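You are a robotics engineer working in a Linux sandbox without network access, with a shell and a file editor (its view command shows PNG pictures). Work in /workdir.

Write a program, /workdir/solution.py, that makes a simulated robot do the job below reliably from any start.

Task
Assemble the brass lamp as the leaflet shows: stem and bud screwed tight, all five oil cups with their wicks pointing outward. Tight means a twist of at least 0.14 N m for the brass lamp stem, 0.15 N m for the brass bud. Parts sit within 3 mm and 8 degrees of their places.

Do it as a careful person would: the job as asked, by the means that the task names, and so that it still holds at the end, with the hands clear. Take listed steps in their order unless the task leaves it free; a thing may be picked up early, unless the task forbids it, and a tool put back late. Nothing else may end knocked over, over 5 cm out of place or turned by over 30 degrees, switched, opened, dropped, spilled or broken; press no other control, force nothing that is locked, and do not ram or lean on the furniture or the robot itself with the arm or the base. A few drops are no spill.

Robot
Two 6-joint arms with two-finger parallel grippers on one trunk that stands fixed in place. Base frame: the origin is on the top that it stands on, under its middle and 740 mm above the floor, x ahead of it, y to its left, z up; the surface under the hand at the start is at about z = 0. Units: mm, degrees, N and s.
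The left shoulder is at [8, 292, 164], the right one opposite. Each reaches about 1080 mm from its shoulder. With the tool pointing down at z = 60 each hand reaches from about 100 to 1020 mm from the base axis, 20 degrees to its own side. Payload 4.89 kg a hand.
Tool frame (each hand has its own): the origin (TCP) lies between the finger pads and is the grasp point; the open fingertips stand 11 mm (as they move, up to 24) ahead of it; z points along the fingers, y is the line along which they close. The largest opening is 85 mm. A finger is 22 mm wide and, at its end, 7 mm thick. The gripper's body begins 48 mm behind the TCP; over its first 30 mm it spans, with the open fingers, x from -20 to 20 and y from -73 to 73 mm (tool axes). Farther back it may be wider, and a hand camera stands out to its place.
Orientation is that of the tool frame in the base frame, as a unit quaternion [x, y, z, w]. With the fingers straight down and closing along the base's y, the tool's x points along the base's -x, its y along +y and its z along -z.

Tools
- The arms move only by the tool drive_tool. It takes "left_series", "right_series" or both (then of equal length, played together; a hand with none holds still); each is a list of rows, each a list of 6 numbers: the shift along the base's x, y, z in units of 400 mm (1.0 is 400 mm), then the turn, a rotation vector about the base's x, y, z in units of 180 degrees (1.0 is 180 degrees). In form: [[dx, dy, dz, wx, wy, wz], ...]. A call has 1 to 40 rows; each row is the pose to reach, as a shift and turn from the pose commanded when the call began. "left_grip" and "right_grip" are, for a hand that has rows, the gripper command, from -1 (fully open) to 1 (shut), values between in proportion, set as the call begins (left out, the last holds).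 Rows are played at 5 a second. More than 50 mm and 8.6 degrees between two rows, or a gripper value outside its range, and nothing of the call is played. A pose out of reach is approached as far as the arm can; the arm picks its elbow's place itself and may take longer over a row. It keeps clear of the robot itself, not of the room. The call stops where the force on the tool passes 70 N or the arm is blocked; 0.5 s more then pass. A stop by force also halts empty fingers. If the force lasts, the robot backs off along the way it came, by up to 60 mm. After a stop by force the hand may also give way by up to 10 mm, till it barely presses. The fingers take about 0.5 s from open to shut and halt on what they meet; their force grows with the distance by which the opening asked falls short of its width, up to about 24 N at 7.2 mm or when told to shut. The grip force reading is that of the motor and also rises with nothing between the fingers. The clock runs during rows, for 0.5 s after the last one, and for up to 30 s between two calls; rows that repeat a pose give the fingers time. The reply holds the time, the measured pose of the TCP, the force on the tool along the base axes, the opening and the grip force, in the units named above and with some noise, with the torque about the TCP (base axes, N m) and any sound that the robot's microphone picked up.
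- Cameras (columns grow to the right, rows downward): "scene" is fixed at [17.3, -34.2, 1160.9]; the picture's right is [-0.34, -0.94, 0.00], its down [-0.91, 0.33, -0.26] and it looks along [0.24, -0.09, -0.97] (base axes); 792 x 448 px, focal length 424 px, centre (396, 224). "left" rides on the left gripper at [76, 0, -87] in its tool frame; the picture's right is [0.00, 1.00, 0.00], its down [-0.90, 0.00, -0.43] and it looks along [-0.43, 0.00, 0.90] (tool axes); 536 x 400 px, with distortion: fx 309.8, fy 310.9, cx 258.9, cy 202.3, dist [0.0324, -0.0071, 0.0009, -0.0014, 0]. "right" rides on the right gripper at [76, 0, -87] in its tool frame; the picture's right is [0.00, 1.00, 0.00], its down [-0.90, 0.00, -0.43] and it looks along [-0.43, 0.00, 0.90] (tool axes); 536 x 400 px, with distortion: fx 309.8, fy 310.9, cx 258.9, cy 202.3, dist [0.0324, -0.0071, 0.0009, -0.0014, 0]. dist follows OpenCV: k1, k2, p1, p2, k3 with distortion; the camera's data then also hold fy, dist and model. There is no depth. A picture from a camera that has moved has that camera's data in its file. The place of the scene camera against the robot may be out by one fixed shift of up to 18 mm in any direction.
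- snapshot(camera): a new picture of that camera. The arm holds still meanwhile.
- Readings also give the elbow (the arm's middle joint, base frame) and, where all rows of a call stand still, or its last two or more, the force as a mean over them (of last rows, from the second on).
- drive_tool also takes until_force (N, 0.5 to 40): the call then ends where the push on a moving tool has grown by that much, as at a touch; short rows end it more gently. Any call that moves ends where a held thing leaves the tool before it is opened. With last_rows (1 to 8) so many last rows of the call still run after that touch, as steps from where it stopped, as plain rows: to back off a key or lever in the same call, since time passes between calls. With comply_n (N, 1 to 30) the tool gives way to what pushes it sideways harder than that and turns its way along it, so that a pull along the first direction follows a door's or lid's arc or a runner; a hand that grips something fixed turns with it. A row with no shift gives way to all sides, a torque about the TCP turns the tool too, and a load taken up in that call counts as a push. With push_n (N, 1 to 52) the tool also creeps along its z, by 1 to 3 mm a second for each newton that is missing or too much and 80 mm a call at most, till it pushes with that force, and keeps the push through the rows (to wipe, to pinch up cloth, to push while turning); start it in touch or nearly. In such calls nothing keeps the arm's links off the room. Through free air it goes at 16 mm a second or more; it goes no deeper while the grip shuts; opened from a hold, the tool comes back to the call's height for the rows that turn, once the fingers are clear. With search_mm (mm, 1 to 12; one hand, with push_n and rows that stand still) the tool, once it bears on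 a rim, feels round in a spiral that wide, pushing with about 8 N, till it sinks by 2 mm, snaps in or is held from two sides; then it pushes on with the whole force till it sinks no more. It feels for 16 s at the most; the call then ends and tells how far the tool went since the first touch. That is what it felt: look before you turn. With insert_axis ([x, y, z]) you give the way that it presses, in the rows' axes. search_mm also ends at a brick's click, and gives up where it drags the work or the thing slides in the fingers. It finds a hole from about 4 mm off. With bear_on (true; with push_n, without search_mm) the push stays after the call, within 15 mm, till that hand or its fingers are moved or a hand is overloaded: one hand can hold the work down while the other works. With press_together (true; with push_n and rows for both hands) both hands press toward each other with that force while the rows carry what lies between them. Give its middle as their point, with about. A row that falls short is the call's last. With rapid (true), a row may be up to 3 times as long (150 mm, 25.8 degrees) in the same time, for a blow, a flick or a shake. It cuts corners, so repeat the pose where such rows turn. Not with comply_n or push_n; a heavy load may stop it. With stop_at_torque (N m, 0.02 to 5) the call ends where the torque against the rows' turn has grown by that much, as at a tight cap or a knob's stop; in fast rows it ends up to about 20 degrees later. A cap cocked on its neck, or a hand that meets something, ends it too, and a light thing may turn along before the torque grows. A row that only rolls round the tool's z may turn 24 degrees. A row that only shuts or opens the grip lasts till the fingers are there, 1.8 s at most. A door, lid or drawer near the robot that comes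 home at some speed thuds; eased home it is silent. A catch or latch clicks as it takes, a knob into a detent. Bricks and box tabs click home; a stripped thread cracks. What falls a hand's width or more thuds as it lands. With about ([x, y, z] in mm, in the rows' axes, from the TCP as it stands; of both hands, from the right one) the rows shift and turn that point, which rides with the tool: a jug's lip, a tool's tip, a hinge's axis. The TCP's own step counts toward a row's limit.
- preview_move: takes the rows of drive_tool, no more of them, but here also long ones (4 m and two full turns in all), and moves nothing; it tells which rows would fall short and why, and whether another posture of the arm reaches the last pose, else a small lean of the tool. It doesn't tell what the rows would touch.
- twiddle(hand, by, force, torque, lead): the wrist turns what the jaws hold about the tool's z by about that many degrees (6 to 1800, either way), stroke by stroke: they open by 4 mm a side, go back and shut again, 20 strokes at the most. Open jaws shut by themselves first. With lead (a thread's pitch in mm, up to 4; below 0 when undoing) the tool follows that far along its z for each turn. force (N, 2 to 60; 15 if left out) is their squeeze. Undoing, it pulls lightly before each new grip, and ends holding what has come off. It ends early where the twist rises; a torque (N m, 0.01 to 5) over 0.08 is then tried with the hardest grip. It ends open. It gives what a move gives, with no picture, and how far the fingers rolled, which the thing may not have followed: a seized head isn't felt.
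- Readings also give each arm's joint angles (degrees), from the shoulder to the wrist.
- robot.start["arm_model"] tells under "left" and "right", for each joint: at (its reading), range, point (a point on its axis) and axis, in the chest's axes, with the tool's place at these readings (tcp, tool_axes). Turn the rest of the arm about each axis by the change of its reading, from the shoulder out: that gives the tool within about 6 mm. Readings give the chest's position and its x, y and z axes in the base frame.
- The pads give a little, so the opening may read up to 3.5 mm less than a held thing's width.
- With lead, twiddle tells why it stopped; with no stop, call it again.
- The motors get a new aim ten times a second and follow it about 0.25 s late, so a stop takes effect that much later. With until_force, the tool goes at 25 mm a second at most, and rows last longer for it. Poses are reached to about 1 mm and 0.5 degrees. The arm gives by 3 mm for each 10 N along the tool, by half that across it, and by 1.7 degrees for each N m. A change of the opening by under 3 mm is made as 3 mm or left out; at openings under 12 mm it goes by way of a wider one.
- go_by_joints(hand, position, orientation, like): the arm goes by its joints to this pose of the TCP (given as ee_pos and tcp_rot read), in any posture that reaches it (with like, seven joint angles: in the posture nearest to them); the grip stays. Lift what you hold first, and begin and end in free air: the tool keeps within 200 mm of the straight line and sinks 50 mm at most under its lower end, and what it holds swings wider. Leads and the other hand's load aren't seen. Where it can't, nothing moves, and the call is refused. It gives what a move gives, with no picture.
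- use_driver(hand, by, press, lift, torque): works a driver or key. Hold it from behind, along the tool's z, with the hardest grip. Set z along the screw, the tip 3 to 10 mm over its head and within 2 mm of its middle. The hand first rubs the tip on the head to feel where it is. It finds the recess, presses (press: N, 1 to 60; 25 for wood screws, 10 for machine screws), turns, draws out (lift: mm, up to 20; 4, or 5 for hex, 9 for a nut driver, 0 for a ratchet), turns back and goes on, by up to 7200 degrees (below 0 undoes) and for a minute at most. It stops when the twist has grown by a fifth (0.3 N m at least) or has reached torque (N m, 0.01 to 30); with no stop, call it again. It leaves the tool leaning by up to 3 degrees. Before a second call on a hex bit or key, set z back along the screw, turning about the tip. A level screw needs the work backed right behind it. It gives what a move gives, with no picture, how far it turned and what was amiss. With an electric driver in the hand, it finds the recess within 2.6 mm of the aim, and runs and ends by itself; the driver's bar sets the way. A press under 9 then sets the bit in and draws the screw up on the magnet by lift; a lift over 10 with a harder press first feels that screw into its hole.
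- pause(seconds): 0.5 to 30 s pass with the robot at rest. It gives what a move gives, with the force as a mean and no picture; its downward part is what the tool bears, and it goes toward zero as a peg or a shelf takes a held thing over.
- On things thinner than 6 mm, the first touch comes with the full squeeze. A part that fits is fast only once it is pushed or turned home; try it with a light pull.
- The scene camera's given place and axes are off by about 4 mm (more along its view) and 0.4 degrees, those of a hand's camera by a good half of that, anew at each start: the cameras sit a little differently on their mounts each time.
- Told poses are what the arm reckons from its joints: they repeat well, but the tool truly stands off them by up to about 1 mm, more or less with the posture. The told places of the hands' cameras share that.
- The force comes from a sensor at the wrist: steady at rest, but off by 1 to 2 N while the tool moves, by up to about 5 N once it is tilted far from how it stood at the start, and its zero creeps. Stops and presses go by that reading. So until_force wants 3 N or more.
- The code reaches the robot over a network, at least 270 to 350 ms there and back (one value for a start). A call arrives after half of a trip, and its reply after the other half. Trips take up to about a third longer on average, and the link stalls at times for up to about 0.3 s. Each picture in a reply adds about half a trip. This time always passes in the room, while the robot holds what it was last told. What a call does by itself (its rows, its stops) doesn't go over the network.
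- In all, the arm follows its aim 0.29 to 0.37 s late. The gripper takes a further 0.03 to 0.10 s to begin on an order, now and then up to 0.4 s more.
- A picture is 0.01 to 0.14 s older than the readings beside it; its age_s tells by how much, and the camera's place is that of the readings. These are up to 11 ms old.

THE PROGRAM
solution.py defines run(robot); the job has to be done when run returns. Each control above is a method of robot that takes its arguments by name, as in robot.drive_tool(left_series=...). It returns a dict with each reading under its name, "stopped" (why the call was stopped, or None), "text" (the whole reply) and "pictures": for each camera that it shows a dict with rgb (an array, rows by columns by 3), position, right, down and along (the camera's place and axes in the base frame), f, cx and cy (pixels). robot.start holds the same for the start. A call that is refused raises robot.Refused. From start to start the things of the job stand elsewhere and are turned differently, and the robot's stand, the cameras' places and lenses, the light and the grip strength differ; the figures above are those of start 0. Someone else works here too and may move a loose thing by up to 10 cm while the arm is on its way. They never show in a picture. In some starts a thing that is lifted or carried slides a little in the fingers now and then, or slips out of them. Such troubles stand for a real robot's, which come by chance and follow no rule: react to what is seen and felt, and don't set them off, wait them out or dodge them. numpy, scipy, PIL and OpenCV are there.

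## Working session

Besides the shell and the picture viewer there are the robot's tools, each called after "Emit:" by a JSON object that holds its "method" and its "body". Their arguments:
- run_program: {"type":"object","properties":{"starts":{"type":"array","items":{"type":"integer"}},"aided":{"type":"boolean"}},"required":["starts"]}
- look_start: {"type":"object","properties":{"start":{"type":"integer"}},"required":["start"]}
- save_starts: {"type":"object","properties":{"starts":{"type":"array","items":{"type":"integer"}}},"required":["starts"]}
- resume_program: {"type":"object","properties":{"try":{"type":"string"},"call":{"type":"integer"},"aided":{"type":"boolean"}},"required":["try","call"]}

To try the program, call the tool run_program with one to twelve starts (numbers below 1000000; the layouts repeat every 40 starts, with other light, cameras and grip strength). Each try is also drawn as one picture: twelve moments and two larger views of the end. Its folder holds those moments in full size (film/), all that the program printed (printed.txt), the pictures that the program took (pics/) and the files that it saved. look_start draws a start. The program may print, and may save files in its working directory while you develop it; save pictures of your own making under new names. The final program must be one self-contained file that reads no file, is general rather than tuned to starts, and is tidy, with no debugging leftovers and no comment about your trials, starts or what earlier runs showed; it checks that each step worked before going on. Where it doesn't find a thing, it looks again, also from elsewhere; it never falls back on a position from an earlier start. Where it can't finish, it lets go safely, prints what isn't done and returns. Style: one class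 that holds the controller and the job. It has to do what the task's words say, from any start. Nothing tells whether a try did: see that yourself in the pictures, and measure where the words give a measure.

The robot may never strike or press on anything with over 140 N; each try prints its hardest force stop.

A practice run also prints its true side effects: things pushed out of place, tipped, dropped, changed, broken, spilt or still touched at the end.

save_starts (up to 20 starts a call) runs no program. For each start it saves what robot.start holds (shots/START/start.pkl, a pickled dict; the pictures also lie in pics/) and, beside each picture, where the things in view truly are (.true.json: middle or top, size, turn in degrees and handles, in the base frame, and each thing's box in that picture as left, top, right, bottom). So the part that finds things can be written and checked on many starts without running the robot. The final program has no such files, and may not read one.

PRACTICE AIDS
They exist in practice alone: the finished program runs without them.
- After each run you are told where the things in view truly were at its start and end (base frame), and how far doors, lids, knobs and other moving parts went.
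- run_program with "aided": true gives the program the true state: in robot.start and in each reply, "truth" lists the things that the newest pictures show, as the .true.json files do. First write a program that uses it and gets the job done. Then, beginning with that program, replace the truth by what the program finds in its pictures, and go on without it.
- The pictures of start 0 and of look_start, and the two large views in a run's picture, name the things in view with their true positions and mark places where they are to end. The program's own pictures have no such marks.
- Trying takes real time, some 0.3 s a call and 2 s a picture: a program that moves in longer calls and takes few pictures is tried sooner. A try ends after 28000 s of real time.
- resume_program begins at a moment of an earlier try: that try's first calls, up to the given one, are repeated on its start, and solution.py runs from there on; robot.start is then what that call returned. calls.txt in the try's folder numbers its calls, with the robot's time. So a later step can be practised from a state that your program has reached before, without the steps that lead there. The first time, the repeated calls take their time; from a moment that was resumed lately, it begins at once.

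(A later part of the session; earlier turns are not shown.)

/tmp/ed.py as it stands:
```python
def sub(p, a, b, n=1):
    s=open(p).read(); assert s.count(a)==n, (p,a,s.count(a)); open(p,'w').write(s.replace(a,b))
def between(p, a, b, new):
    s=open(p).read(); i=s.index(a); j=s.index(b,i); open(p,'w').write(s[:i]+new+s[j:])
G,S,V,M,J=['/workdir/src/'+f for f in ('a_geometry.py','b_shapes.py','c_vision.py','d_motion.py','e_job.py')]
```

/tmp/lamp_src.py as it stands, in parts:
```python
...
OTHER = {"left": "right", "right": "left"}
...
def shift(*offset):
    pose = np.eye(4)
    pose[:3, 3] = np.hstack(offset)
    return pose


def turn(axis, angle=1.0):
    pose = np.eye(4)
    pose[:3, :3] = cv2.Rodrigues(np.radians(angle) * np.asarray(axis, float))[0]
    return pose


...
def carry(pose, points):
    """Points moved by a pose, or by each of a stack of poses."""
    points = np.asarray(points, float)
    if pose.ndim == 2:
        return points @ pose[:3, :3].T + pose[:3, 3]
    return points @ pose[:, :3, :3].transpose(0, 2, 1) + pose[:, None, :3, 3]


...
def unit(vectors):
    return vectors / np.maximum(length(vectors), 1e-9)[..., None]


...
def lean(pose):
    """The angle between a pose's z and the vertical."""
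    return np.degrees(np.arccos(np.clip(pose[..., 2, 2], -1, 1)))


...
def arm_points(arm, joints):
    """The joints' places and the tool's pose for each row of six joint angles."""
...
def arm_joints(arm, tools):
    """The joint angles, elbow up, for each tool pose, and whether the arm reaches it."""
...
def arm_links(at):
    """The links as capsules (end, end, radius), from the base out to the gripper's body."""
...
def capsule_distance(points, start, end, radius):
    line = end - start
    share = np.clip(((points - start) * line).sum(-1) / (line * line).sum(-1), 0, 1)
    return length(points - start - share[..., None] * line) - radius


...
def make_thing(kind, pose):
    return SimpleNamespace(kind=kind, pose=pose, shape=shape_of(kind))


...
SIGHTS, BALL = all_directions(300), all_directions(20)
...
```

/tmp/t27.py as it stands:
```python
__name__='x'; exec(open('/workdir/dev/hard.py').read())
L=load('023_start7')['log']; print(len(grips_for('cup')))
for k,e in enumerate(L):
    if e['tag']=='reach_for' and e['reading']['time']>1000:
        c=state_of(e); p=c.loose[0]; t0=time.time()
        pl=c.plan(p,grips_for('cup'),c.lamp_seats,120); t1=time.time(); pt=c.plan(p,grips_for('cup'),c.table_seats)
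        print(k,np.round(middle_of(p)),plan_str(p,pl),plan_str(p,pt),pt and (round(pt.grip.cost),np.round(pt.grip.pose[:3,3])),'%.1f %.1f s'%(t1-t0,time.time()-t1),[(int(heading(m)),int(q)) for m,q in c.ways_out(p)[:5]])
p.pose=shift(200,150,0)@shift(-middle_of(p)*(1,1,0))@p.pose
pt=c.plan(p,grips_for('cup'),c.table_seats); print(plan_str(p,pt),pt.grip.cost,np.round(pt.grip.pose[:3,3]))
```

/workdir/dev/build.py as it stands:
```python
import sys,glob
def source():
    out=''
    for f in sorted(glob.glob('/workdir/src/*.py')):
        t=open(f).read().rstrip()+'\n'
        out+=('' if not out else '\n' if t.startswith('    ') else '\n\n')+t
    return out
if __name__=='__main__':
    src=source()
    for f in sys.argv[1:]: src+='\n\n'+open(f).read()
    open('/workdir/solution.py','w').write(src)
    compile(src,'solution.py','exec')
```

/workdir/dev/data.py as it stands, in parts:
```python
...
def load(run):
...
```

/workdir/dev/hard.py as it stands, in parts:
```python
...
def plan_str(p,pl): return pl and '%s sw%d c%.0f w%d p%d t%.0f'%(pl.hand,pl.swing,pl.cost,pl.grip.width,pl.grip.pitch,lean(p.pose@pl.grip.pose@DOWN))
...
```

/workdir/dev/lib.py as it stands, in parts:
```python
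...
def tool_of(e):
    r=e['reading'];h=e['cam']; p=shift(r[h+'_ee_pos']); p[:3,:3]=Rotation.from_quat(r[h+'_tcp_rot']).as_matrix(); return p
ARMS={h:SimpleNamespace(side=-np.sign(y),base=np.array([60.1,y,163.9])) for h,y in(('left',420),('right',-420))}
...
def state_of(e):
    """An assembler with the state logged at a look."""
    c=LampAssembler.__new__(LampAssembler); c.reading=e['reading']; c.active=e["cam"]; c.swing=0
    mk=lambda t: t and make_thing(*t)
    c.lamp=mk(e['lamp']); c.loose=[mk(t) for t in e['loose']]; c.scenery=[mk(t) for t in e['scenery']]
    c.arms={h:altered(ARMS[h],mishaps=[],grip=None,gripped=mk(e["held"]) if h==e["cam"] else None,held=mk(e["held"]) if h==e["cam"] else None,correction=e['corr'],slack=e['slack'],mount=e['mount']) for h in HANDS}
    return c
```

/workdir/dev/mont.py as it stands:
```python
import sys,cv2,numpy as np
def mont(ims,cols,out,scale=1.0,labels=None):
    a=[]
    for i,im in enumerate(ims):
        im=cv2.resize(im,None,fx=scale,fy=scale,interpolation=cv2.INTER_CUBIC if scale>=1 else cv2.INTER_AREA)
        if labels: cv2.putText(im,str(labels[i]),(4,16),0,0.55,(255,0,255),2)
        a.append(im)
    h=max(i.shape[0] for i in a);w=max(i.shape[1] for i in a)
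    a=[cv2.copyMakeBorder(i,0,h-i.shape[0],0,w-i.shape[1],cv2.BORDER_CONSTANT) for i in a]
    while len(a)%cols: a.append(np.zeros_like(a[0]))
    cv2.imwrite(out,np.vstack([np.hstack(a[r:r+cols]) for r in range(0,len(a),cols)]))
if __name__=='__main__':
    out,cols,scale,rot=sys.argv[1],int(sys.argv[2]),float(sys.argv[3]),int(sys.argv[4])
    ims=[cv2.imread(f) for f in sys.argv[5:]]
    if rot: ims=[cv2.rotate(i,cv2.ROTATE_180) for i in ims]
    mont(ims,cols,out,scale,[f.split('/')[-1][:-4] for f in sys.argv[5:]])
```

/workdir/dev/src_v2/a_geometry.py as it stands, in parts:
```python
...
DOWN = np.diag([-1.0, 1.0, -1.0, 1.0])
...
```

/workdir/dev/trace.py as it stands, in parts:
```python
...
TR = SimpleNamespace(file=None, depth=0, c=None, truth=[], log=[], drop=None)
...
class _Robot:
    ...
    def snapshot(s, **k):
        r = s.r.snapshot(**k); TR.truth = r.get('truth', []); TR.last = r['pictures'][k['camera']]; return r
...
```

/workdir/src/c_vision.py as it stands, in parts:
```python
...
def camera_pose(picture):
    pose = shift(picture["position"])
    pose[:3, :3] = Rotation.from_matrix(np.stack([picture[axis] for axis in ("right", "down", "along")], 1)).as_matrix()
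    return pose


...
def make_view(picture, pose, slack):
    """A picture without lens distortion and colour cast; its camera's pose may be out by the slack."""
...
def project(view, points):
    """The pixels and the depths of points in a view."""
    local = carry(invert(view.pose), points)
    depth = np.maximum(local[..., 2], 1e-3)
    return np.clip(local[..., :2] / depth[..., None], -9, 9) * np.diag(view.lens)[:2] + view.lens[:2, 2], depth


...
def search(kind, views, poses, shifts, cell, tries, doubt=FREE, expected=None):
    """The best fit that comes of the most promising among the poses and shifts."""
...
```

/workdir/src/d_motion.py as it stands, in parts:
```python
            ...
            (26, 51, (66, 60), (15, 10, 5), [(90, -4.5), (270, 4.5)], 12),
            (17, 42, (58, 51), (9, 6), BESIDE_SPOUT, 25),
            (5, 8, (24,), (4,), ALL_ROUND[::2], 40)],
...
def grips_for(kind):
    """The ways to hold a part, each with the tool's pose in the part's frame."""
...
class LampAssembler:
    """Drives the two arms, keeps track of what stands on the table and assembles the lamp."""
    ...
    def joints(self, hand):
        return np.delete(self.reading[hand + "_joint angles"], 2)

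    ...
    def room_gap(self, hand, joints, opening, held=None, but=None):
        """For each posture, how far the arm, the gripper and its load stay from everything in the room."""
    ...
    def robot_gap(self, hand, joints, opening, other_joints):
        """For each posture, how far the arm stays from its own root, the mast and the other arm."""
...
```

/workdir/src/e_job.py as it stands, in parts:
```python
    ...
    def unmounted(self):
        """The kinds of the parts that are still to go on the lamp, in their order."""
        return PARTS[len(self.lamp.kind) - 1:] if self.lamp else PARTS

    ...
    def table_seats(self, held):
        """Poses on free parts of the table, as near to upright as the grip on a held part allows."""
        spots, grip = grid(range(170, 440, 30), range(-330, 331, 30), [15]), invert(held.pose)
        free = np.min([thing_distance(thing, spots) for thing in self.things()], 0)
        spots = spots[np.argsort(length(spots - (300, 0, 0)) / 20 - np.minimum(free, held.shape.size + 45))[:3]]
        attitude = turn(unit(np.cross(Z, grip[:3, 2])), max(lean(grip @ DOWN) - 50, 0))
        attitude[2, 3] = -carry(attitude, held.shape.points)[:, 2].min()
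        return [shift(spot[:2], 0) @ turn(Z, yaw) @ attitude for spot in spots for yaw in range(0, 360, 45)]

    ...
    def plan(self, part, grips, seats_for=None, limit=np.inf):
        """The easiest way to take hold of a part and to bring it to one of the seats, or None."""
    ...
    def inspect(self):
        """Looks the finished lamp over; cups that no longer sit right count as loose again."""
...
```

```bash
cd /workdir && sed -i 's/(17, 42, (58, 51), (9, 6), BESIDE_SPOUT, 25)/(15, 42, (58, 51), (9, 6), BESIDE_SPOUT, 25)/' src/d_motion.py && cat >> /tmp/t27.py <<'EOF'
EOF
python3 - <<'EOF'
s=open('/workdir/../tmp/t27.py').read()
i=s.index('p.pose=shift(200')
s=s[:i]+'''
for x,y in ((150,-100),(170,-200),(430,-100),(330,-330)):
  for yaw in (0,90,200):
    p.pose=shift(x,y,28.6+20*(y<-300))@turn(Z,yaw)@turn(X,180)
    pt=c.plan(p,grips_for('cup'),c.table_seats); print(x,y,plan_str(p,pt),pt and pt.grip.cost)
'''
open('/tmp/t27.py','w').write(s)
EOF
python3 /tmp/t27.py | cut -c1-90
```

```text
3936
94 [   0. -287.   12.] None right sw0 c191 w42 p150 t30 (131, array([ 7., -4.,  1.])) 0.1 
97 [   0. -287.   11.] None right sw0 c185 w42 p150 t30 (131, array([ 7., -4.,  1.])) 0.1 
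103 [  12. -261.   12.] None left sw1 c169 w42 p150 t29 (131, array([7., 4., 1.])) 0.1 1.7
109 [ -26. -241.   11.] None right sw0 c173 w42 p150 t30 (131, array([7., 4., 1.])) 0.1 1.
115 [  -2. -233.   11.] None right sw0 c176 w42 p150 t30 (131, array([7., 4., 1.])) 0.1 1.
121 [  31. -201.   11.] None right sw0 c169 w42 p150 t30 (135, array([6., 6., 1.])) 0.1 2.
127 [ -14. -189.   11.] None right sw0 c162 w42 p150 t30 (135, array([6., 6., 1.])) 0.1 2.
139 [ -58. -189.   11.] None right sw0 c156 w42 p150 t29 (135, array([6., 6., 1.])) 0.1 1.
145 [ -69. -191.   12.] None right sw0 c155 w42 p150 t30 (135, array([6., 6., 1.])) 0.2 2.
150 -100 right sw0 c158 w42 p165 t15 152.0
150 -100 left sw1 c155 w42 p-135 t45 109.75
150 -100 right sw0 c158 w42 p165 t15 149.0
170 -200 left sw0 c152 w42 p150 t30 128.75
170 -200 right sw0 c165 w42 p165 t15 155.75
170 -200 right sw0 c137 w42 p-150 t30 131.0
430 -100 right sw0 c136 w42 p150 t30 131.0
430 -100 right sw0 c127 w42 p-135 t45 109.75
430 -100 right sw0 c133 w42 p150 t30 128.0
330 -330 left sw0 c142 w42 p150 t30 128.0
330 -330 right sw0 c123 w42 p-135 t45 109.75
330 -330 right sw0 c123 w42 p-135 t45 109.75
```

```bash
cd /workdir && cat > /tmp/e35.py <<'EOF'
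exec(open('/tmp/ed.py').read())
sub(J,'''        attitude = turn(unit(np.cross(Z, grip[:3, 2])), max(lean(grip @ DOWN) - 50, 0))
''','''        pitch = lean(grip @ DOWN)
        attitude = turn(unit(np.cross(Z, grip[:3, 2])), max(pitch - np.clip(pitch / 2, 50, 62), 0))
''')
EOF
python3 /tmp/e35.py; python3 /tmp/t27.py | cut -c1-60; cat dev/data.py; cat > dev/resume.py <<'EOF'
_RUN, _LOOK = open('/tmp/resume.txt').read().split()
def _init3(c, robot):
    TR.file, TR.pics, TR.count = open('trace.txt', 'w'), open('looks.pkl', 'wb'), 0
    f = open('/workdir/runs/%s/looks.pkl' % _RUN, 'rb'); by = {}
    for k in range(int(_LOOK) + 1):
        e = pickle.load(f); by[e['cam']] = e
    mk = lambda t: t and make_thing(*t)
    c.robot, c.reading, c.active, c.swing = _Robot(robot), robot.start, e['cam'], 0
    c.lamp, c.loose, c.scenery = mk(e['lamp']), [mk(t) for t in e['loose']], [mk(t) for t in e['scenery']]
    c.arms = {h: SimpleNamespace(side=-np.sign(y), base=np.array([60.1, y, 163.9]), grip=None, gripped=None, held=None, mishaps=[],
                                 mount=by[h]['mount'], correction=by[h]['corr'], slack=by[h]['slack']) for h, y in (('left', 420), ('right', -420))}
    TR.c = c
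def _assemble(self):
    for _ in range(3):
        if not all(map(self.mount, self.unmounted())): return
        self.inspect()
        if not self.unmounted(): return
LampAssembler.__init__, LampAssembler.assemble = _init3, _assemble
EOF
echo "023_start7 80" > /tmp/resume.txt; python3 dev/build.py dev/trace.py dev/resume.py; python3 -c "
import pickle
for s in (7,8,9): print(pickle.load(open('shots/%d/start.pkl'%s,'rb'))['arm_model']['right']['point'][0], pickle.load(open('shots/%d/start.pkl'%s,'rb'))['chest position'])"
```

```text
3936
94 [   0. -287.   12.] None right sw0 c191 w42 p150 t30 (131
97 [   0. -287.   11.] None right sw0 c185 w42 p150 t30 (131
103 [  12. -261.   12.] None left sw1 c169 w42 p150 t29 (131
109 [ -26. -241.   11.] None right sw0 c173 w42 p150 t30 (13
115 [  -2. -233.   11.] None right sw0 c176 w42 p150 t30 (13
121 [  31. -201.   11.] None right sw0 c169 w42 p150 t30 (13
127 [ -14. -189.   11.] None right sw0 c162 w42 p150 t30 (13
139 [ -58. -189.   11.] None right sw0 c156 w42 p150 t29 (13
145 [ -69. -191.   12.] None right sw0 c155 w42 p150 t30 (13
150 -100 right sw0 c158 w42 p165 t15 152.0
150 -100 right sw0 c155 w42 p165 t15 152.0
150 -100 right sw0 c158 w42 p165 t15 149.0
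170 -200 left sw0 c152 w42 p150 t30 128.75
170 -200 right sw0 c165 w42 p165 t15 155.75
170 -200 left sw0 c149 w42 p150 t30 131.0
430 -100 right sw0 c136 w42 p150 t30 131.0
430 -100 right sw0 c137 w42 p150 t30 128.0
430 -100 right sw0 c135 w42 p150 t30 128.0
330 -330 left sw0 c142 w42 p150 t30 128.0
330 -330 right sw0 c138 w42 p135 t45 116.0
330 -330 left sw0 c142 w42 p135 t45 116.0
import pickle,cv2,numpy as np,glob,os
def load(run):
    if os.path.exists(f'/workdir/runs/{run}/looks.pkl'):
        f=open(f'/workdir/runs/{run}/looks.pkl','rb'); L=[]
        while True:
            try: L.append(pickle.load(f))
            except EOFError: break
        d=dict(log=L)
    else: d=pickle.load(open(f'/workdir/runs/{run}/log.pkl','rb'))
    for e in d['log']:
        if 'pic' in e and e['pic']['rgb'].ndim<3: e['pic']['rgb']=cv2.imdecode(e['pic']['rgb'],1)
    return d
[60.0, -420.0, 0.0] [-0.0, 0.0, 163.9]
[60.0, -420.0, 0.0] [0.1, 0.2, 164.0]
[60.0, -420.0, 0.0] [-0.1, -0.0, 164.1]
```

Emit:
{"method": "resume_program", "body": {"try": "023_start7", "call": 251, "aided": true}}

```text
start 7: the program ran to its end; ended at 1242 s after 121 calls; force stops 0; side effects: none; picture: runs/025_start7/film.png
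truly, at the start (base frame, mm): brass lamp foot middle [271.0, -12.0, 24.0], turned -74.0 degrees; five-armed brass bracket middle [333.0, 249.0, 33.0], turned -82.0 degrees; brass oil cup middle [417.0, 52.0, 15.0], turned 125.0 degrees; brass oil cup middle [330.0, -173.0, 14.0], turned 52.0 degrees; brass oil cup middle [325.0, -295.0, 24.0], turned -90.0 degrees; brass oil cup middle [610.0, -256.0, 15.0], turned -90.0 degrees; brass lamp stem middle [220.0, 162.0, 80.0], turned -82.0 degrees; brass bud middle [204.0, 271.0, 42.0], turned -82.0 degrees; brass lamp leaflet middle [599.0, 10.0, 133.0], turned -87.0 degrees; stem board middle [294.0, 243.0, 16.0], turned -82.0 degrees; oil cup board middle [330.0, -315.0, 10.0], turned -90.0 degrees
truly, at the end (base frame, mm): brass lamp foot middle [271.0, -11.0, 24.0], turned -75.0 degrees; five-armed brass bracket middle [265.0, -12.0, 134.0], turned -89.0 degrees; brass oil cup middle [328.0, 32.0, 145.0], turned 127.0 degrees; brass oil cup middle [247.0, 57.0, 145.0], turned -161.0 degrees; brass oil cup middle [199.0, -12.0, 145.0], turned -89.0 degrees; brass oil cup middle [330.0, -52.0, 145.0], turned 56.0 degrees; brass oil cup middle [249.0, -81.0, 145.0], turned -17.0 degrees; brass lamp stem middle [271.0, -11.0, 96.0], turned -87.0 degrees; brass bud middle [271.0, -11.0, 169.0], turned -96.0 degrees
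The lamp is assembled.
cpu 44 s, 263 MB, 37 looks
```

```bash
cd /workdir; python3 dev/brief.py 025_start7 | cut -c1-130; grep -E "set_jaws|fit =" runs/025_start7/trace.txt | cut -c1-150
```

```text
902 examine = None
902 > look_about [58.7 -308.6 21.4]
935 look_about = None
949 examine = cup[613. -255.2 -0.3] L0.0 Y180.0 <err [-1.5 0.8 -0.3] -0>
949 plan: plan(right sw0 cost 10 pitch 15 w42 op58 lamp_seats)
988 insert = True  touch 162.5
1000 examine = cup[249.6 -76.5 129.7] L0.0 Y-107.3 <err [-0.7 0.2 -0.3] -0>
1000 misfit: socket 3 aside 0.4 above 0.3 turned 0.2
1024 examine = cup[0. -287. 28.6] L179.2 Y62.7 <truth [2.0, -283.0, 15.0] tilt 180>
1024 plan: None
1024 plan: plan(right sw0 cost 189 pitch 150 w42 op58 table_seats)
1089 examine = None  touch 28.3
1089 > look_about [372. -135.1 25.1]
1104 look_about = None
1115 examine = cup[381.4 -106.9 1.7] L46.9 Y133.2 <truth [372.0, -99.0, 9.0] tilt 47>
1115 plan: None
1115 plan: plan(right sw0 cost 27 pitch -45 w42 op58 table_seats)
1158 examine = cup[409.7 61.1 -0.1] L0.0 Y135.6 <err [-1.5 0.2 -0.1] -0>  touch 38.4
1158 plan: plan(right sw0 cost 3 pitch 0 w42 op58 lamp_seats)
1202 insert = True  touch 172.0 164.2
1213 examine = cup[324.8 -49.9 129.8] L0.0 Y-33.4 <err [-1.4 -0.4 -0.2] 1>
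1213 misfit: socket 4 aside 0.7 above 0.3 turned 2.0
1213 > inspect
1232 inspect = None
1232 choose_seat: None
 956   10     fit = cup[ 613.2 -255.2   -0.5] lean 0.6 yaw -179.4 q 0.62 e 209 <err [-1.3  0.8 -0.5] 1>
 965   10    set_jaws (right, 0) = None | [615.1, -256.6, 32.6] F [-0.5, 0.1, 0.4] op 41.6 
 970   10    fit = cup[14.3  0.9 29.7] lean 157.5 yaw -46.6 q 0.46 e 105
 975   10     fit = cup[14.2  0.8 29.7] lean 157.6 yaw -46.9 q 0.59 e 130
 981   11     fit = cup[14.2  0.8 29.7] lean 157.6 yaw -47.0 q 0.56 e 132
 989   12    set_jaws (right, 58) = None | [252.2, -76.1, 162.5] F [-0.2, 0.5, -0.1] op 58.0 
1042   19     fit = cup[  -0.3 -287.4   28.7] lean 179.1 yaw 62.7 q 0.59 e 67 <truth [2.0, -283.0, 15.0] tilt 180>
1050   19    set_jaws (right, 0) = None | [0.0, -279.3, 27.4] F [2.2, 0.4, 0.9] op 40.9 
1055   19    fit = cup[-5.   0.7  6.9] lean 65.4 yaw 54.2 q 0.60 e 33 <err [-208.5   12.6 -123.1] -127>
1072   20    set_jaws (right, 58) = None | [380.4, -122.1, 28.3] F [2.1, 0.8, 0.4] op 57.6 
1121   30     fit = cup[ 381.4 -107.     1.6] lean 46.9 yaw 132.6 q 0.45 e 102 <truth [372.0, -99.0, 9.0] tilt 47>
1130   30    set_jaws (right, 0) = None | [362.4, -99.5, 36.1] F [-0.8, 0.4, 0.5] op 41.6 
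1134   30    fit = cup[35.2  0.9 20.2] lean 102.6 yaw 129.3 q 0.55 e 90 <err [-168.3   12.8 -109.8] -52>
1146   30    set_jaws (right, 58) = None | [416.5, 50.4, 38.3] F [-2.5, 0.7, 0.5] op 58.3 
1164   32     fit = cup[410.1  61.2  -0.3] lean 0.5 yaw 135.8 q 0.55 e 182 <err [-1.1  0.3 -0.3] -0>
1172   32    set_jaws (right, 0) = None | [410.5, 61.4, 33.3] F [0.0, 0.7, 0.3] op 41.2 
1177   32    fit = cup[19.5  0.9 26.6] lean 143.3 yaw 18.4 q 0.51 e 113
1186   33     fit = cup[19.5  0.7 26.6] lean 143.4 yaw 18.0 q 0.51 e 96
1192   33     fit = cup[19.4  0.6 26.6] lean 143.3 yaw 18.3 q 0.47 e 83
1204   34    set_jaws (right, 58) = None | [326.6, -49.5, 164.9] F [0.3, 0.5, 0.1] op 58.0 
```

```bash
cd /workdir && cat > dev/tight.py <<'EOF'
import pickle,sys,glob,os,numpy as np
def entries(run):
    f=open(run+'/looks.pkl','rb')
    while True:
        try: yield pickle.load(f)
        except EOFError: return
wrap=lambda a:(a+180)%360-180
for run in sorted(sum([glob.glob('/workdir/runs/'+p+'*') for p in sys.argv[1:]],[])):
    Y={}; out=[]; last=None
    for e in entries(run):
        T={k:t for t in e['truth'] for k in ('foot','stem','bud','bracket') if t['name'].endswith(k)}
        if e['lamp'] is None or len(e['lamp'][0])<2 or not('foot' in T and 'stem' in T): continue
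        n=len(e['lamp'][0]); s=wrap(T['stem']['yaw']-T['foot']['yaw'])
        b=wrap(T['bud']['yaw']-T['stem']['yaw']) if n>3 and 'bud' in T else None
        r=wrap(T['bracket']['yaw']-T['stem']['yaw']) if n>3 and 'bracket' in T else None
        Y.setdefault('s',s); 
        if b is not None: Y.setdefault('b',b)
        if r is not None: Y.setdefault('r',r)
        cur=(int(wrap(s-Y['s'])),None if b is None else int(wrap(b-Y['b'])),None if r is None else int(wrap(r-Y['r'])))
        if last is None or any(a is not None and (c is None or abs(a-c)>1) for a,c in zip(cur,last)):
            out.append('n%d t%d %s'%(n,e['reading']['time'],','.join('-' if x is None else str(x) for x in cur))); last=[a if a is not None else c for a,c in zip(cur,last or cur)]
    print(os.path.basename(run),' | '.join(out[1:]),'| end',cur)
EOF
python3 dev/tight.py 020 023 025
```

```text
020_start15 n4 t589 0,0,0 | end (0, 0, 0)
020_start22 n4 t624 0,0,0 | end (0, 0, 0)
020_start24 n4 t649 0,0,0 | end (0, 0, 0)
020_start28 n4 t591 0,0,0 | end (0, 0, 0)
020_start8 n4 t655 0,0,0 | end (-1, 1, 0)
020_start9 n4 t591 0,0,0 | end (0, 0, 0)
023_start17 n4 t628 0,-,0 | n4 t717 0,0,0 | end (0, 0, 1)
023_start2 n4 t606 0,0,0 | end (0, 0, 0)
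023_start20 n4 t632 0,0,0 | end (0, 0, 0)
023_start38 n4 t592 0,0,0 | end (0, 0, 0)
023_start7 n4 t676 0,0,0 | n8 t1046 5,0,0 | end (5, 0, 0)
023_start8 n3 t667 -2,-,- | n4 t678 -2,0,0 | end (-2, 0, 0)
025_start7  | end (0, 0, 0)
```

```bash
cd /workdir && cat > /tmp/t28.py <<'EOF'
exec(open('/workdir/dev/lib.py').read())
L=load('023_start7')['log']
for k,e in list(enumerate(L))[88:99]:
    T={t['name'].split()[-1]:t['yaw'] for t in e['truth']}
    print(k,round(e['reading']['time']),e['cam'],e['tag'],np.round(e['reading'][e['cam']+'_ee_pos']),np.round(e['reading'][e['cam']+'_joint angles']),'other',np.round(e['reading'][OTHER[e['cam']]+'_joint angles'])[0],T.get('foot'),T.get('stem'))
pickle.dump([{a:b for a,b in e.items() if a!='pic'} for e in L[88:99]],open('/tmp/l7.pkl','wb'))
EOF
python3 /tmp/t28.py; awk '$1>=1016 && $1<=1047' runs/023_start7/trace.txt | grep -v "plan ()" | cut -c1-200; grep -E " 10[0-4][0-9]\." runs/023_start7/calls.txt | tr '\n' ';'
```

```text
88 966 right sight_seat [253. -76. 244.] [ 39.  -7.   0. 109.  88.  88.  11.] other 0.0 -75.0 -87.0
89 972 right sight_seat [251. -77. 186.] [ 39.  -5.   0. 116.  97.  87.  11.] other 0.0 -75.0 -87.0
90 985 right look_round [252. -76. 233.] [ 48. -18.   0. 125. 117. 101.  47.] other 0.0 -75.0 -87.0
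91 990 right look_round [250. -74. 233.] [ 31. -19.   0. 124. 106.  75. -89.] other 0.0 -75.0 -87.0
92 1001 right look_round [ -15. -276.   95.] [ 97. -28.   0. 148.  99. 109. 141.] other 0.0 -75.0 -87.0
93 1016 left look_round [  84. -257.  121.] [  63.   29.    0.   94.  117.   50. -100.] other 60.0 -75.0 -87.0
94 1036 left reach_for [  58. -265.   86.] [ 69.  29.   0. 104. 146.  63. -62.] other 60.0 -75.0 -87.0
95 1046 left look_round [  70. -230.  123.] [ 63.  23.   0. 110. 144.  50. -73.] other 60.0 -75.0 -82.0
96 1061 right look_round [ -15. -276.   96.] [ 97. -28.   0. 148.  98. 108. 140.] other 0.0 -75.0 -82.0
97 1081 right reach_for [ -36. -294.   96.] [108. -27.   0. 147.  97. 110. 142.] other 0.0 -75.0 -82.0
98 1100 right look_round [ -40. -200.  234.] [ 88. -37.   0. 130.  89.  96. 128.] other 0.0 -75.0 -82.0
1016  123    look #93 left pose[  86.2 -257.8  120.6] tilt 41
1016  124    recognise () = cup[  -0.2 -287.4   28.5] lean 178.8 yaw 63.0 q 0.52 e 74 <truth [2.0, -283.0, 15.0] tilt 180>
1016  124   examine = cup[  -0.2 -287.4   28.5] lean 178.8 yaw 63.0 <truth [2.0, -283.0, 15.0] tilt 180>
1016  124  find = cup[  -0.2 -287.4   28.5] lean 178.8 yaw 63.0 <truth [2.0, -283.0, 15.0] tilt 180>
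1016  124  misfit () = socket 4 aside 402.3 above -100.8 turned 179.9
1016  124  > bring cup[  -0.2 -287.4   28.5] lean 178.8 yaw 63.0 <truth [2.0, -283.0, 15.0] tilt 180>
1016  124   > push cup[  -0.2 -287.4   28.5] lean 178.8 yaw 63.0 <truth [2.0, -283.0, 15.0] tilt 180>
1016  140    > reach_for cup[  -0.2 -287.4   28.5] lean 178.8 yaw 63.0 <truth [2.0, -283.0, 15.0] tilt 180>, push(left sw1 cost 81 move [-51.2  13.7   0. ]), [2 2 2 1 1 1]
1036  140     look #94 left pose[  59.7 -265.    85.5] tilt 30
1036  140     fit = cup[   0.2 -287.5   28.8] lean 179.8 yaw 62.7 q 0.50 e 66 <truth [2.0, -283.0, 15.0] tilt 180>
1042  140     play (left, [17]) = False | [38.6, -288.2, 38.3] F [-1.2, 1.3, 0.8] op 0.0 
1044  140     play (left, [7]) = False | [58.4, -262.8, 79.2] F [-1.1, 0.5, 0.5] op 0.0 
1044  140    reach_for = False
1044  140   push = True
1044  140  bring = True
1044  140  > find cup
1044  140   > examine cup[  -0.2 -287.4   28.5] lean 178.8 yaw 63.0 <truth [2.0, -283.0, 15.0] tilt 180>
1046  140    look #95 left pose[  71.4 -230.5  122.3] tilt 41
286 1001.1 s drive_tool;287 1001.4 s snapshot;288 1006.6 s drive_tool;289 1009.7 s drive_tool;290 1015.5 s drive_tool;291 1015.8 s snapshot;292 1035.7 s drive_tool;293 1036.0 s snapshot;294 1037.6 s drive_tool;295 1042.0 s drive_tool;296 1044.3 s drive_tool;297 1046.2 s drive_tool;298 1046.5 s snapshot;
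```

```bash
cd /workdir && cat > /tmp/t29.py <<'EOF'
exec(open('/workdir/dev/lib.py').read())
L=pickle.load(open('/tmp/l7.pkl','rb')); e=L[6]; c=state_of(e); T=tool_of(e)
pts=carry(c.lamp.pose,c.lamp.shape.points)
for d in (0,30,54,60):
    P=T@shift(0,0,d); j,ok=arm_joints(c.arms['left'],P); at=arm_points(c.arms['left'],j)
    print(d,np.round(P[:3,3]),np.round(j[0]),'room %.0f robot %.0f'%(c.room_gap('left',j,0,None,c.loose[0])[0],c.robot_gap('left',j,0,c.joints('right'))[0]),[round(capsule_distance(pts,a[0],b[0],r).min()) for a,b,r in arm_links(at)])
for n in ('fore_end','wrist','flange'): print(n,np.round(getattr(at,n)[0]))
print(at.wrist_axis,at.aside)
for k in (6,7):
    a,b,r=arm_links(at)[k]; print(np.round(pts[capsule_distance(pts,a[0],b[0],r).argmin()]))
EOF
python3 /tmp/t29.py; ls runs/023_start7/film
```

```text
0 [  58. -265.   86.] [ 69.  29. 104. 146.  63. -62.] room 34 robot 71 [328, 321, 328, 331, 365, 56, 45, 97, 131]
30 [  47. -276.   60.] [ 71.  32. 103. 150.  63. -61.] room 19 robot 57 [328, 321, 329, 324, 345, 44, 30, 87, 131]
54 [  39. -284.   39.] [ 72.  35. 102. 152.  64. -60.] room 11 robot 47 [328, 321, 329, 318, 329, 26, 23, 84, 131]
60 [  36. -286.   34.] [ 72.  36. 102. 153.  64. -59.] room 7 robot 43 [328, 321, 329, 316, 325, 21, 17, 84, 131]
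fore_end [212. -69. 217.]
wrist [  92. -108.  217.]
flange [ 122. -200.  243.]
[[ 0.3  -0.92  0.26]] [[-0.95 -0.31  0.  ]]
[231. -68. 158.]
[173. -14. 161.]
00_0s.png
01_44s.png
02_79s.png
03_162s.png
04_340s.png
05_426s.png
06_648s.png
07_802s.png
08_1100s.png
09_1529s.png
10_1702s.png
11_1934s.png
```

```bash
cd /workdir && cat > solution.py <<'EOF'
import pickle
def run(robot):
    out = {}
    for cam in ("scene", "right", "left"):
        r = robot.snapshot(camera=cam)
        out[cam] = r["pictures"][cam]
        print(cam, [(t["name"][-6:], t["centre"], t["yaw"], t["tilt"]) for t in r.get("truth", []) if t["centre"][2] > 60 and "leaf" not in t["name"]])
    out["start"] = {k: v for k, v in robot.start.items() if k not in ("pictures",)}
    pickle.dump(out, open("state.pkl", "wb"))
    print(robot.start["text"][:1200])
EOF
```

```text
(no output)
```

Emit:
{"method": "resume_program", "body": {"try": "023_start7", "call": 295, "aided": true}}

```text
start 7: the program ran to its end; ended at 1044 s after 3 calls; force stops 0; side effects: samai cup is still touched; picture: runs/026_start7/film.png
truly, at the start (base frame, mm): brass lamp foot middle [271.0, -12.0, 24.0], turned -74.0 degrees; five-armed brass bracket middle [333.0, 249.0, 33.0], turned -82.0 degrees; brass oil cup middle [417.0, 52.0, 15.0], turned 125.0 degrees; brass oil cup middle [330.0, -173.0, 14.0], turned 52.0 degrees; brass oil cup middle [325.0, -295.0, 24.0], turned -90.0 degrees; brass oil cup middle [610.0, -256.0, 15.0], turned -90.0 degrees; brass lamp stem middle [220.0, 162.0, 80.0], turned -82.0 degrees; brass bud middle [204.0, 271.0, 42.0], turned -82.0 degrees; brass lamp leaflet middle [599.0, 10.0, 133.0], turned -87.0 degrees; stem board middle [294.0, 243.0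, 16.0], turned -82.0 degrees; oil cup board middle [330.0, -315.0, 10.0], turned -90.0 degrees
truly, at the end (base frame, mm): brass lamp foot middle [271.0, -11.0, 24.0], turned -75.0 degrees; five-armed brass bracket middle [265.0, -12.0, 134.0], turned -84.0 degrees; brass oil cup middle [324.0, 37.0, 145.0], turned 133.0 degrees; brass oil cup middle [240.0, 54.0, 145.0], turned -156.0 degrees; brass oil cup middle [199.0, -20.0, 145.0], turned -83.0 degrees; brass oil cup middle [2.0, -283.0, 15.0], turned -28.0 degrees; brass oil cup middle [253.0, -83.0, 146.0], turned -14.0 degrees; brass lamp stem middle [271.0, -11.0, 96.0], turned -81.0 degrees; brass bud middle [271.0, -12.0, 169.0], turned -91.0 degrees; oil cup board middle [330.0, -315.0, 10.0], turned -90.0 degrees
scene [('racket', [265.0, -12.0, 134.0], -84.0, 0), ('il cup', [324.0, 36.0, 145.0], 132.0, 0), ('il cup', [241.0, 54.0, 145.0], -156.0, 0), ('il cup', [199.0, -19.0, 144.0], -84.0, 0), ('il cup', [252.0, -83.0, 146.0], -15.0, 21), ('p stem', [271.0, -11.0, 96.0], -82.0, 0), ('ss bud', [271.0, -12.0, 169.0], -91.0, 0)]
right [('racket', [265.0, -12.0, 134.0], -84.0, 0), ('il cup', [324.0, 36.0, 145.0], 133.0, 0), ('il cup', [241.0, 54.0, 145.0], -156.0, 0), ('il cup', [199.0, -19.0, 144.0], -84.0, 0), ('il cup', [253.0, -83.0, 146.0], -14.0, 21), ('p stem', [271.0, -11.0, 96.0], -81.0, 0), ('ss bud', [271.0, -12.0, 169.0], -91.0, 0)]
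left [('racket', [265.0, -12.0, 134.0], -84.0, 0), ('il cup', [324.0, 37.0, 145.0], 133.0, 0), ('il cup', [241.0, 54.0, 145.0], -156.0, 0), ('il cup', [199.0, -19.0, 145.0], -84.0, 0), ('il cup', [253.0, -83.0, 146.0], -14.0, 22), ('p stem', [271.0, -11.0, 96.0], -81.0, 0), ('ss bud', [271.0, -12.0, 169.0], -91.0, 0)]
time: 1042.0
left_ee_pos: [38.6, -288.3, 38.0]
left_tcp_rot: [0.89, 0.367, -0.25, 0.101]
left_contact_force: [-1.2, 1.3, 0.8]
left_moment: [-0.18, -0.13, 0.19]
left_opening: 0.0
left_finger_force: 16.7
left_joint angles: [71.3, 35.8, 0.0, 101.8, 152.4, 62.0, -60.3]
left_elbow: [133.0, 182.2, 509.1]
right_ee_pos: [118.7, -50.7, 612.1]
right_tcp_rot: [0.341, 0.94, 0.0, 0.0]
right_contact_force: [0.1, 1.1, 0.2]
right_moment: [-0.17, 0.03, -0.01]
right_opening: 85.1
right_finger_force: 0.0
right_joint angles: [59.9, -5.1, 0.0, 52.2, 47.0, 90.0, 99.8]
right_elbow: [35.1, -448.9, 587.0]
left joints allow a turn about the tool's z of: [110.0, -150.0]
the left forearm leant on something, up to 41 N
chest position: [-0.0, 0.0, 163.9]
chest axes: [[1.0, 0.0, 0.0003], [0.0, 1.0, -0.0001], [-0.0003, 0.0001, 1.0]]
hardest press of base, trunk or arm so far: 41 N
```

```bash
cd /workdir && ls runs/026_start7 runs/026_start7/film && cat > /tmp/t30.py <<'EOF'
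exec(open('/workdir/dev/lib.py').read())
S=pickle.load(open('/workdir/runs/026_start7/state.pkl','rb')); ims=[]
j=np.delete(S['start']['left_joint angles'],2); at=arm_points(ARMS['left'],j)
for cam,half in (('scene',200),('right',200)):
    v=make_view(S[cam],camera_pose(S[cam]),1); c,d=project(v,at.fore_end[0]); out=700; s=out/2/(half*v.lens[0,0]/d)
    M=np.array([[s,0,out/2-s*c[0]],[0,s,out/2-s*c[1]]]); im=cv2.warpAffine(np.clip(v.rgb[...,::-1],0,255).astype(np.uint8),M,(out,out),flags=cv2.INTER_CUBIC)
    for a,b,r in arm_links(at)[4:]:
        p=project(v,np.vstack([a+r*SIGHTS,b+r*SIGHTS]))[0]*s+M[:,2]
        cv2.polylines(im,[cv2.convexHull(np.round(p).astype(np.int32))],True,(0,0,255),1)
    ims.append(im)
cv2.imwrite('/tmp/m.png',np.hstack(ims))
EOF
python3 /tmp/t30.py
```

```text
runs/026_start7:
calls.txt
film
film.png
pics
printed.txt
solution.py
state.pkl

runs/026_start7/film:
00_896s.png
01_896s.png
02_947s.png
03_947s.png
04_947s.png
05_1001s.png
06_1001s.png
07_1042s.png
08_1042s.png
09_1042s.png
10_1044s.png
11_1044s.png
```

View /tmp/m.png

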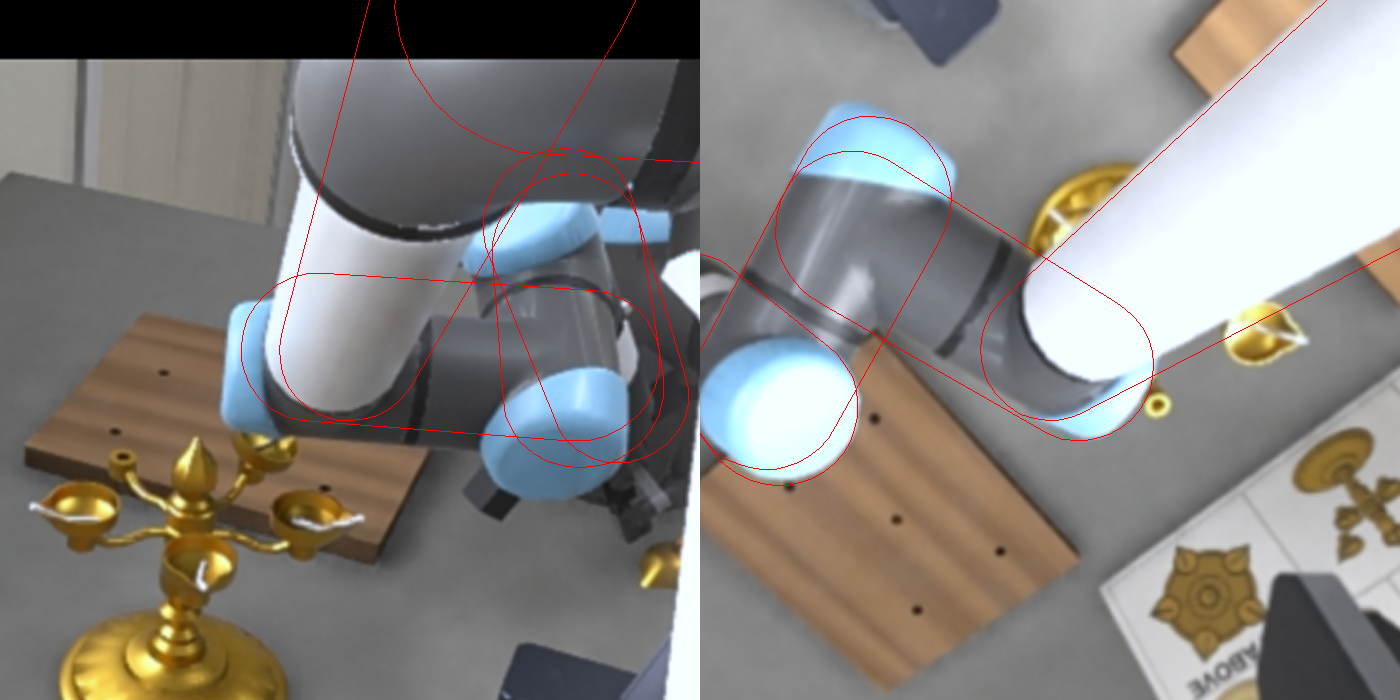

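View /workdir/runs/026_start7/film.png

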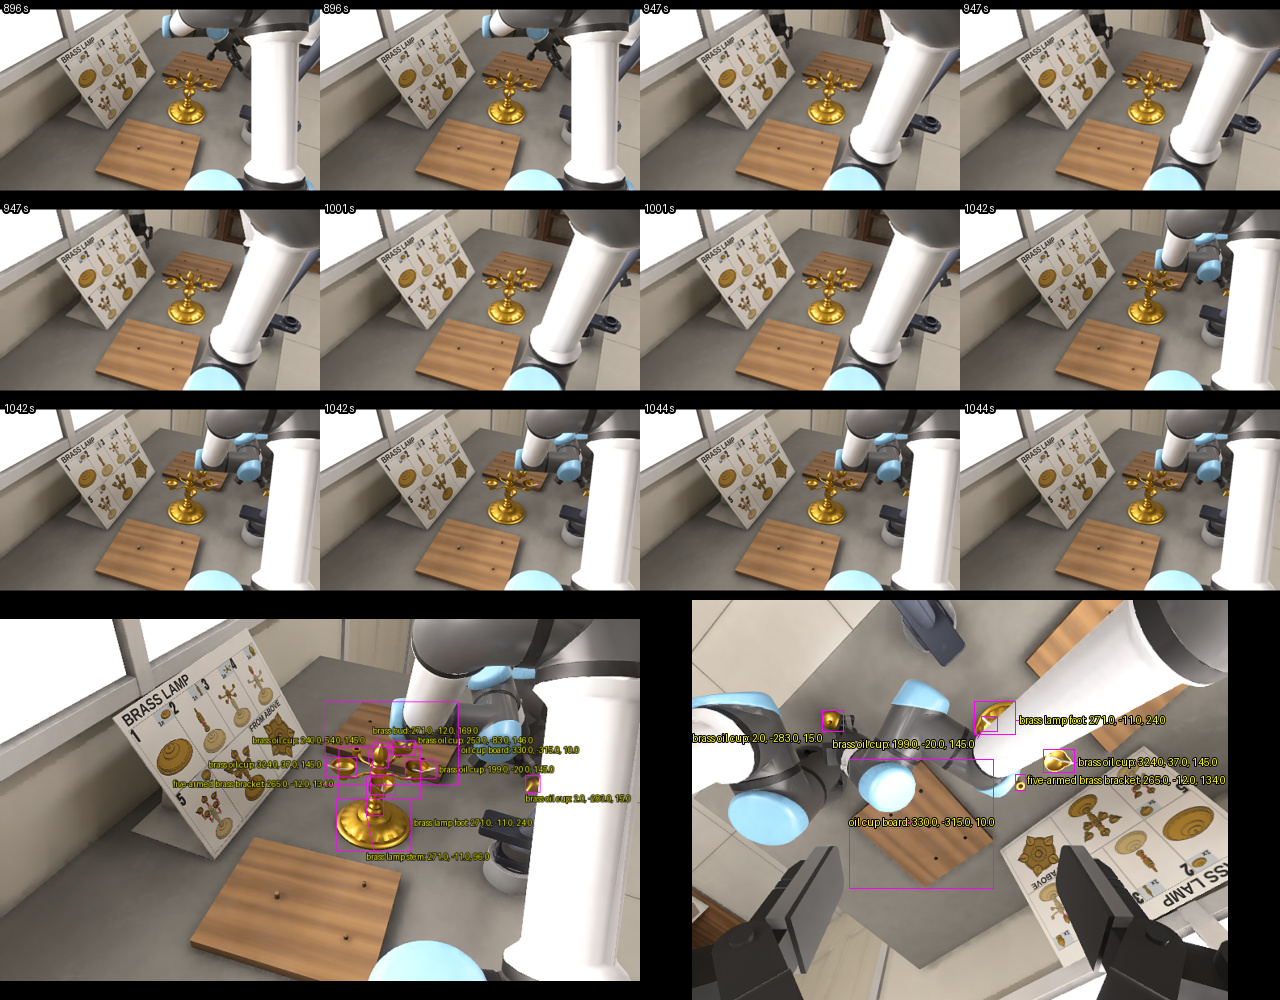

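```bash
cd /workdir && cat > /tmp/t31.py <<'EOF'
import pickle,glob,os,re
S=pickle.load(open('/workdir/runs/026_start7/state.pkl','rb'))['start']; print(list(S))
for run in sorted(glob.glob('/workdir/runs/01[89]_*')+glob.glob('/workdir/runs/02[0-5]_*')):
    if not os.path.exists(run+'/looks.pkl'): continue
    f=open(run+'/looks.pkl','rb'); seen=set(); out=[]
    while True:
        try: e=pickle.load(f)
        except EOFError: break
        for l in e['reading'].get('text','').split('\n'):
            if re.search('press|leant|thud|sound|heard|click|crack',l) and l not in seen: seen.add(l); out.append('%d %s'%(e['reading']['time'],l[-60:]))
    if out: print(os.path.basename(run),out)
EOF
python3 /tmp/t31.py
```

```text
['stopped', 'text', 'time', 'left_ee_pos', 'left_tcp_rot', 'left_contact_force', 'left_moment', 'left_opening', 'left_finger_force', 'left_joint angles', 'left_elbow', 'right_ee_pos', 'right_tcp_rot', 'right_contact_force', 'right_moment', 'right_opening', 'right_finger_force', 'right_joint angles', 'right_elbow', "left joints allow a turn about the tool's z of", 'the left forearm leant on something, up to 41 N', 'chest position', 'chest axes', 'hardest press of base, trunk or arm so far', 'truth', 'arm_model']
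023_start7 ['1046 hardest press of base, trunk or arm so far: 41 N']
```

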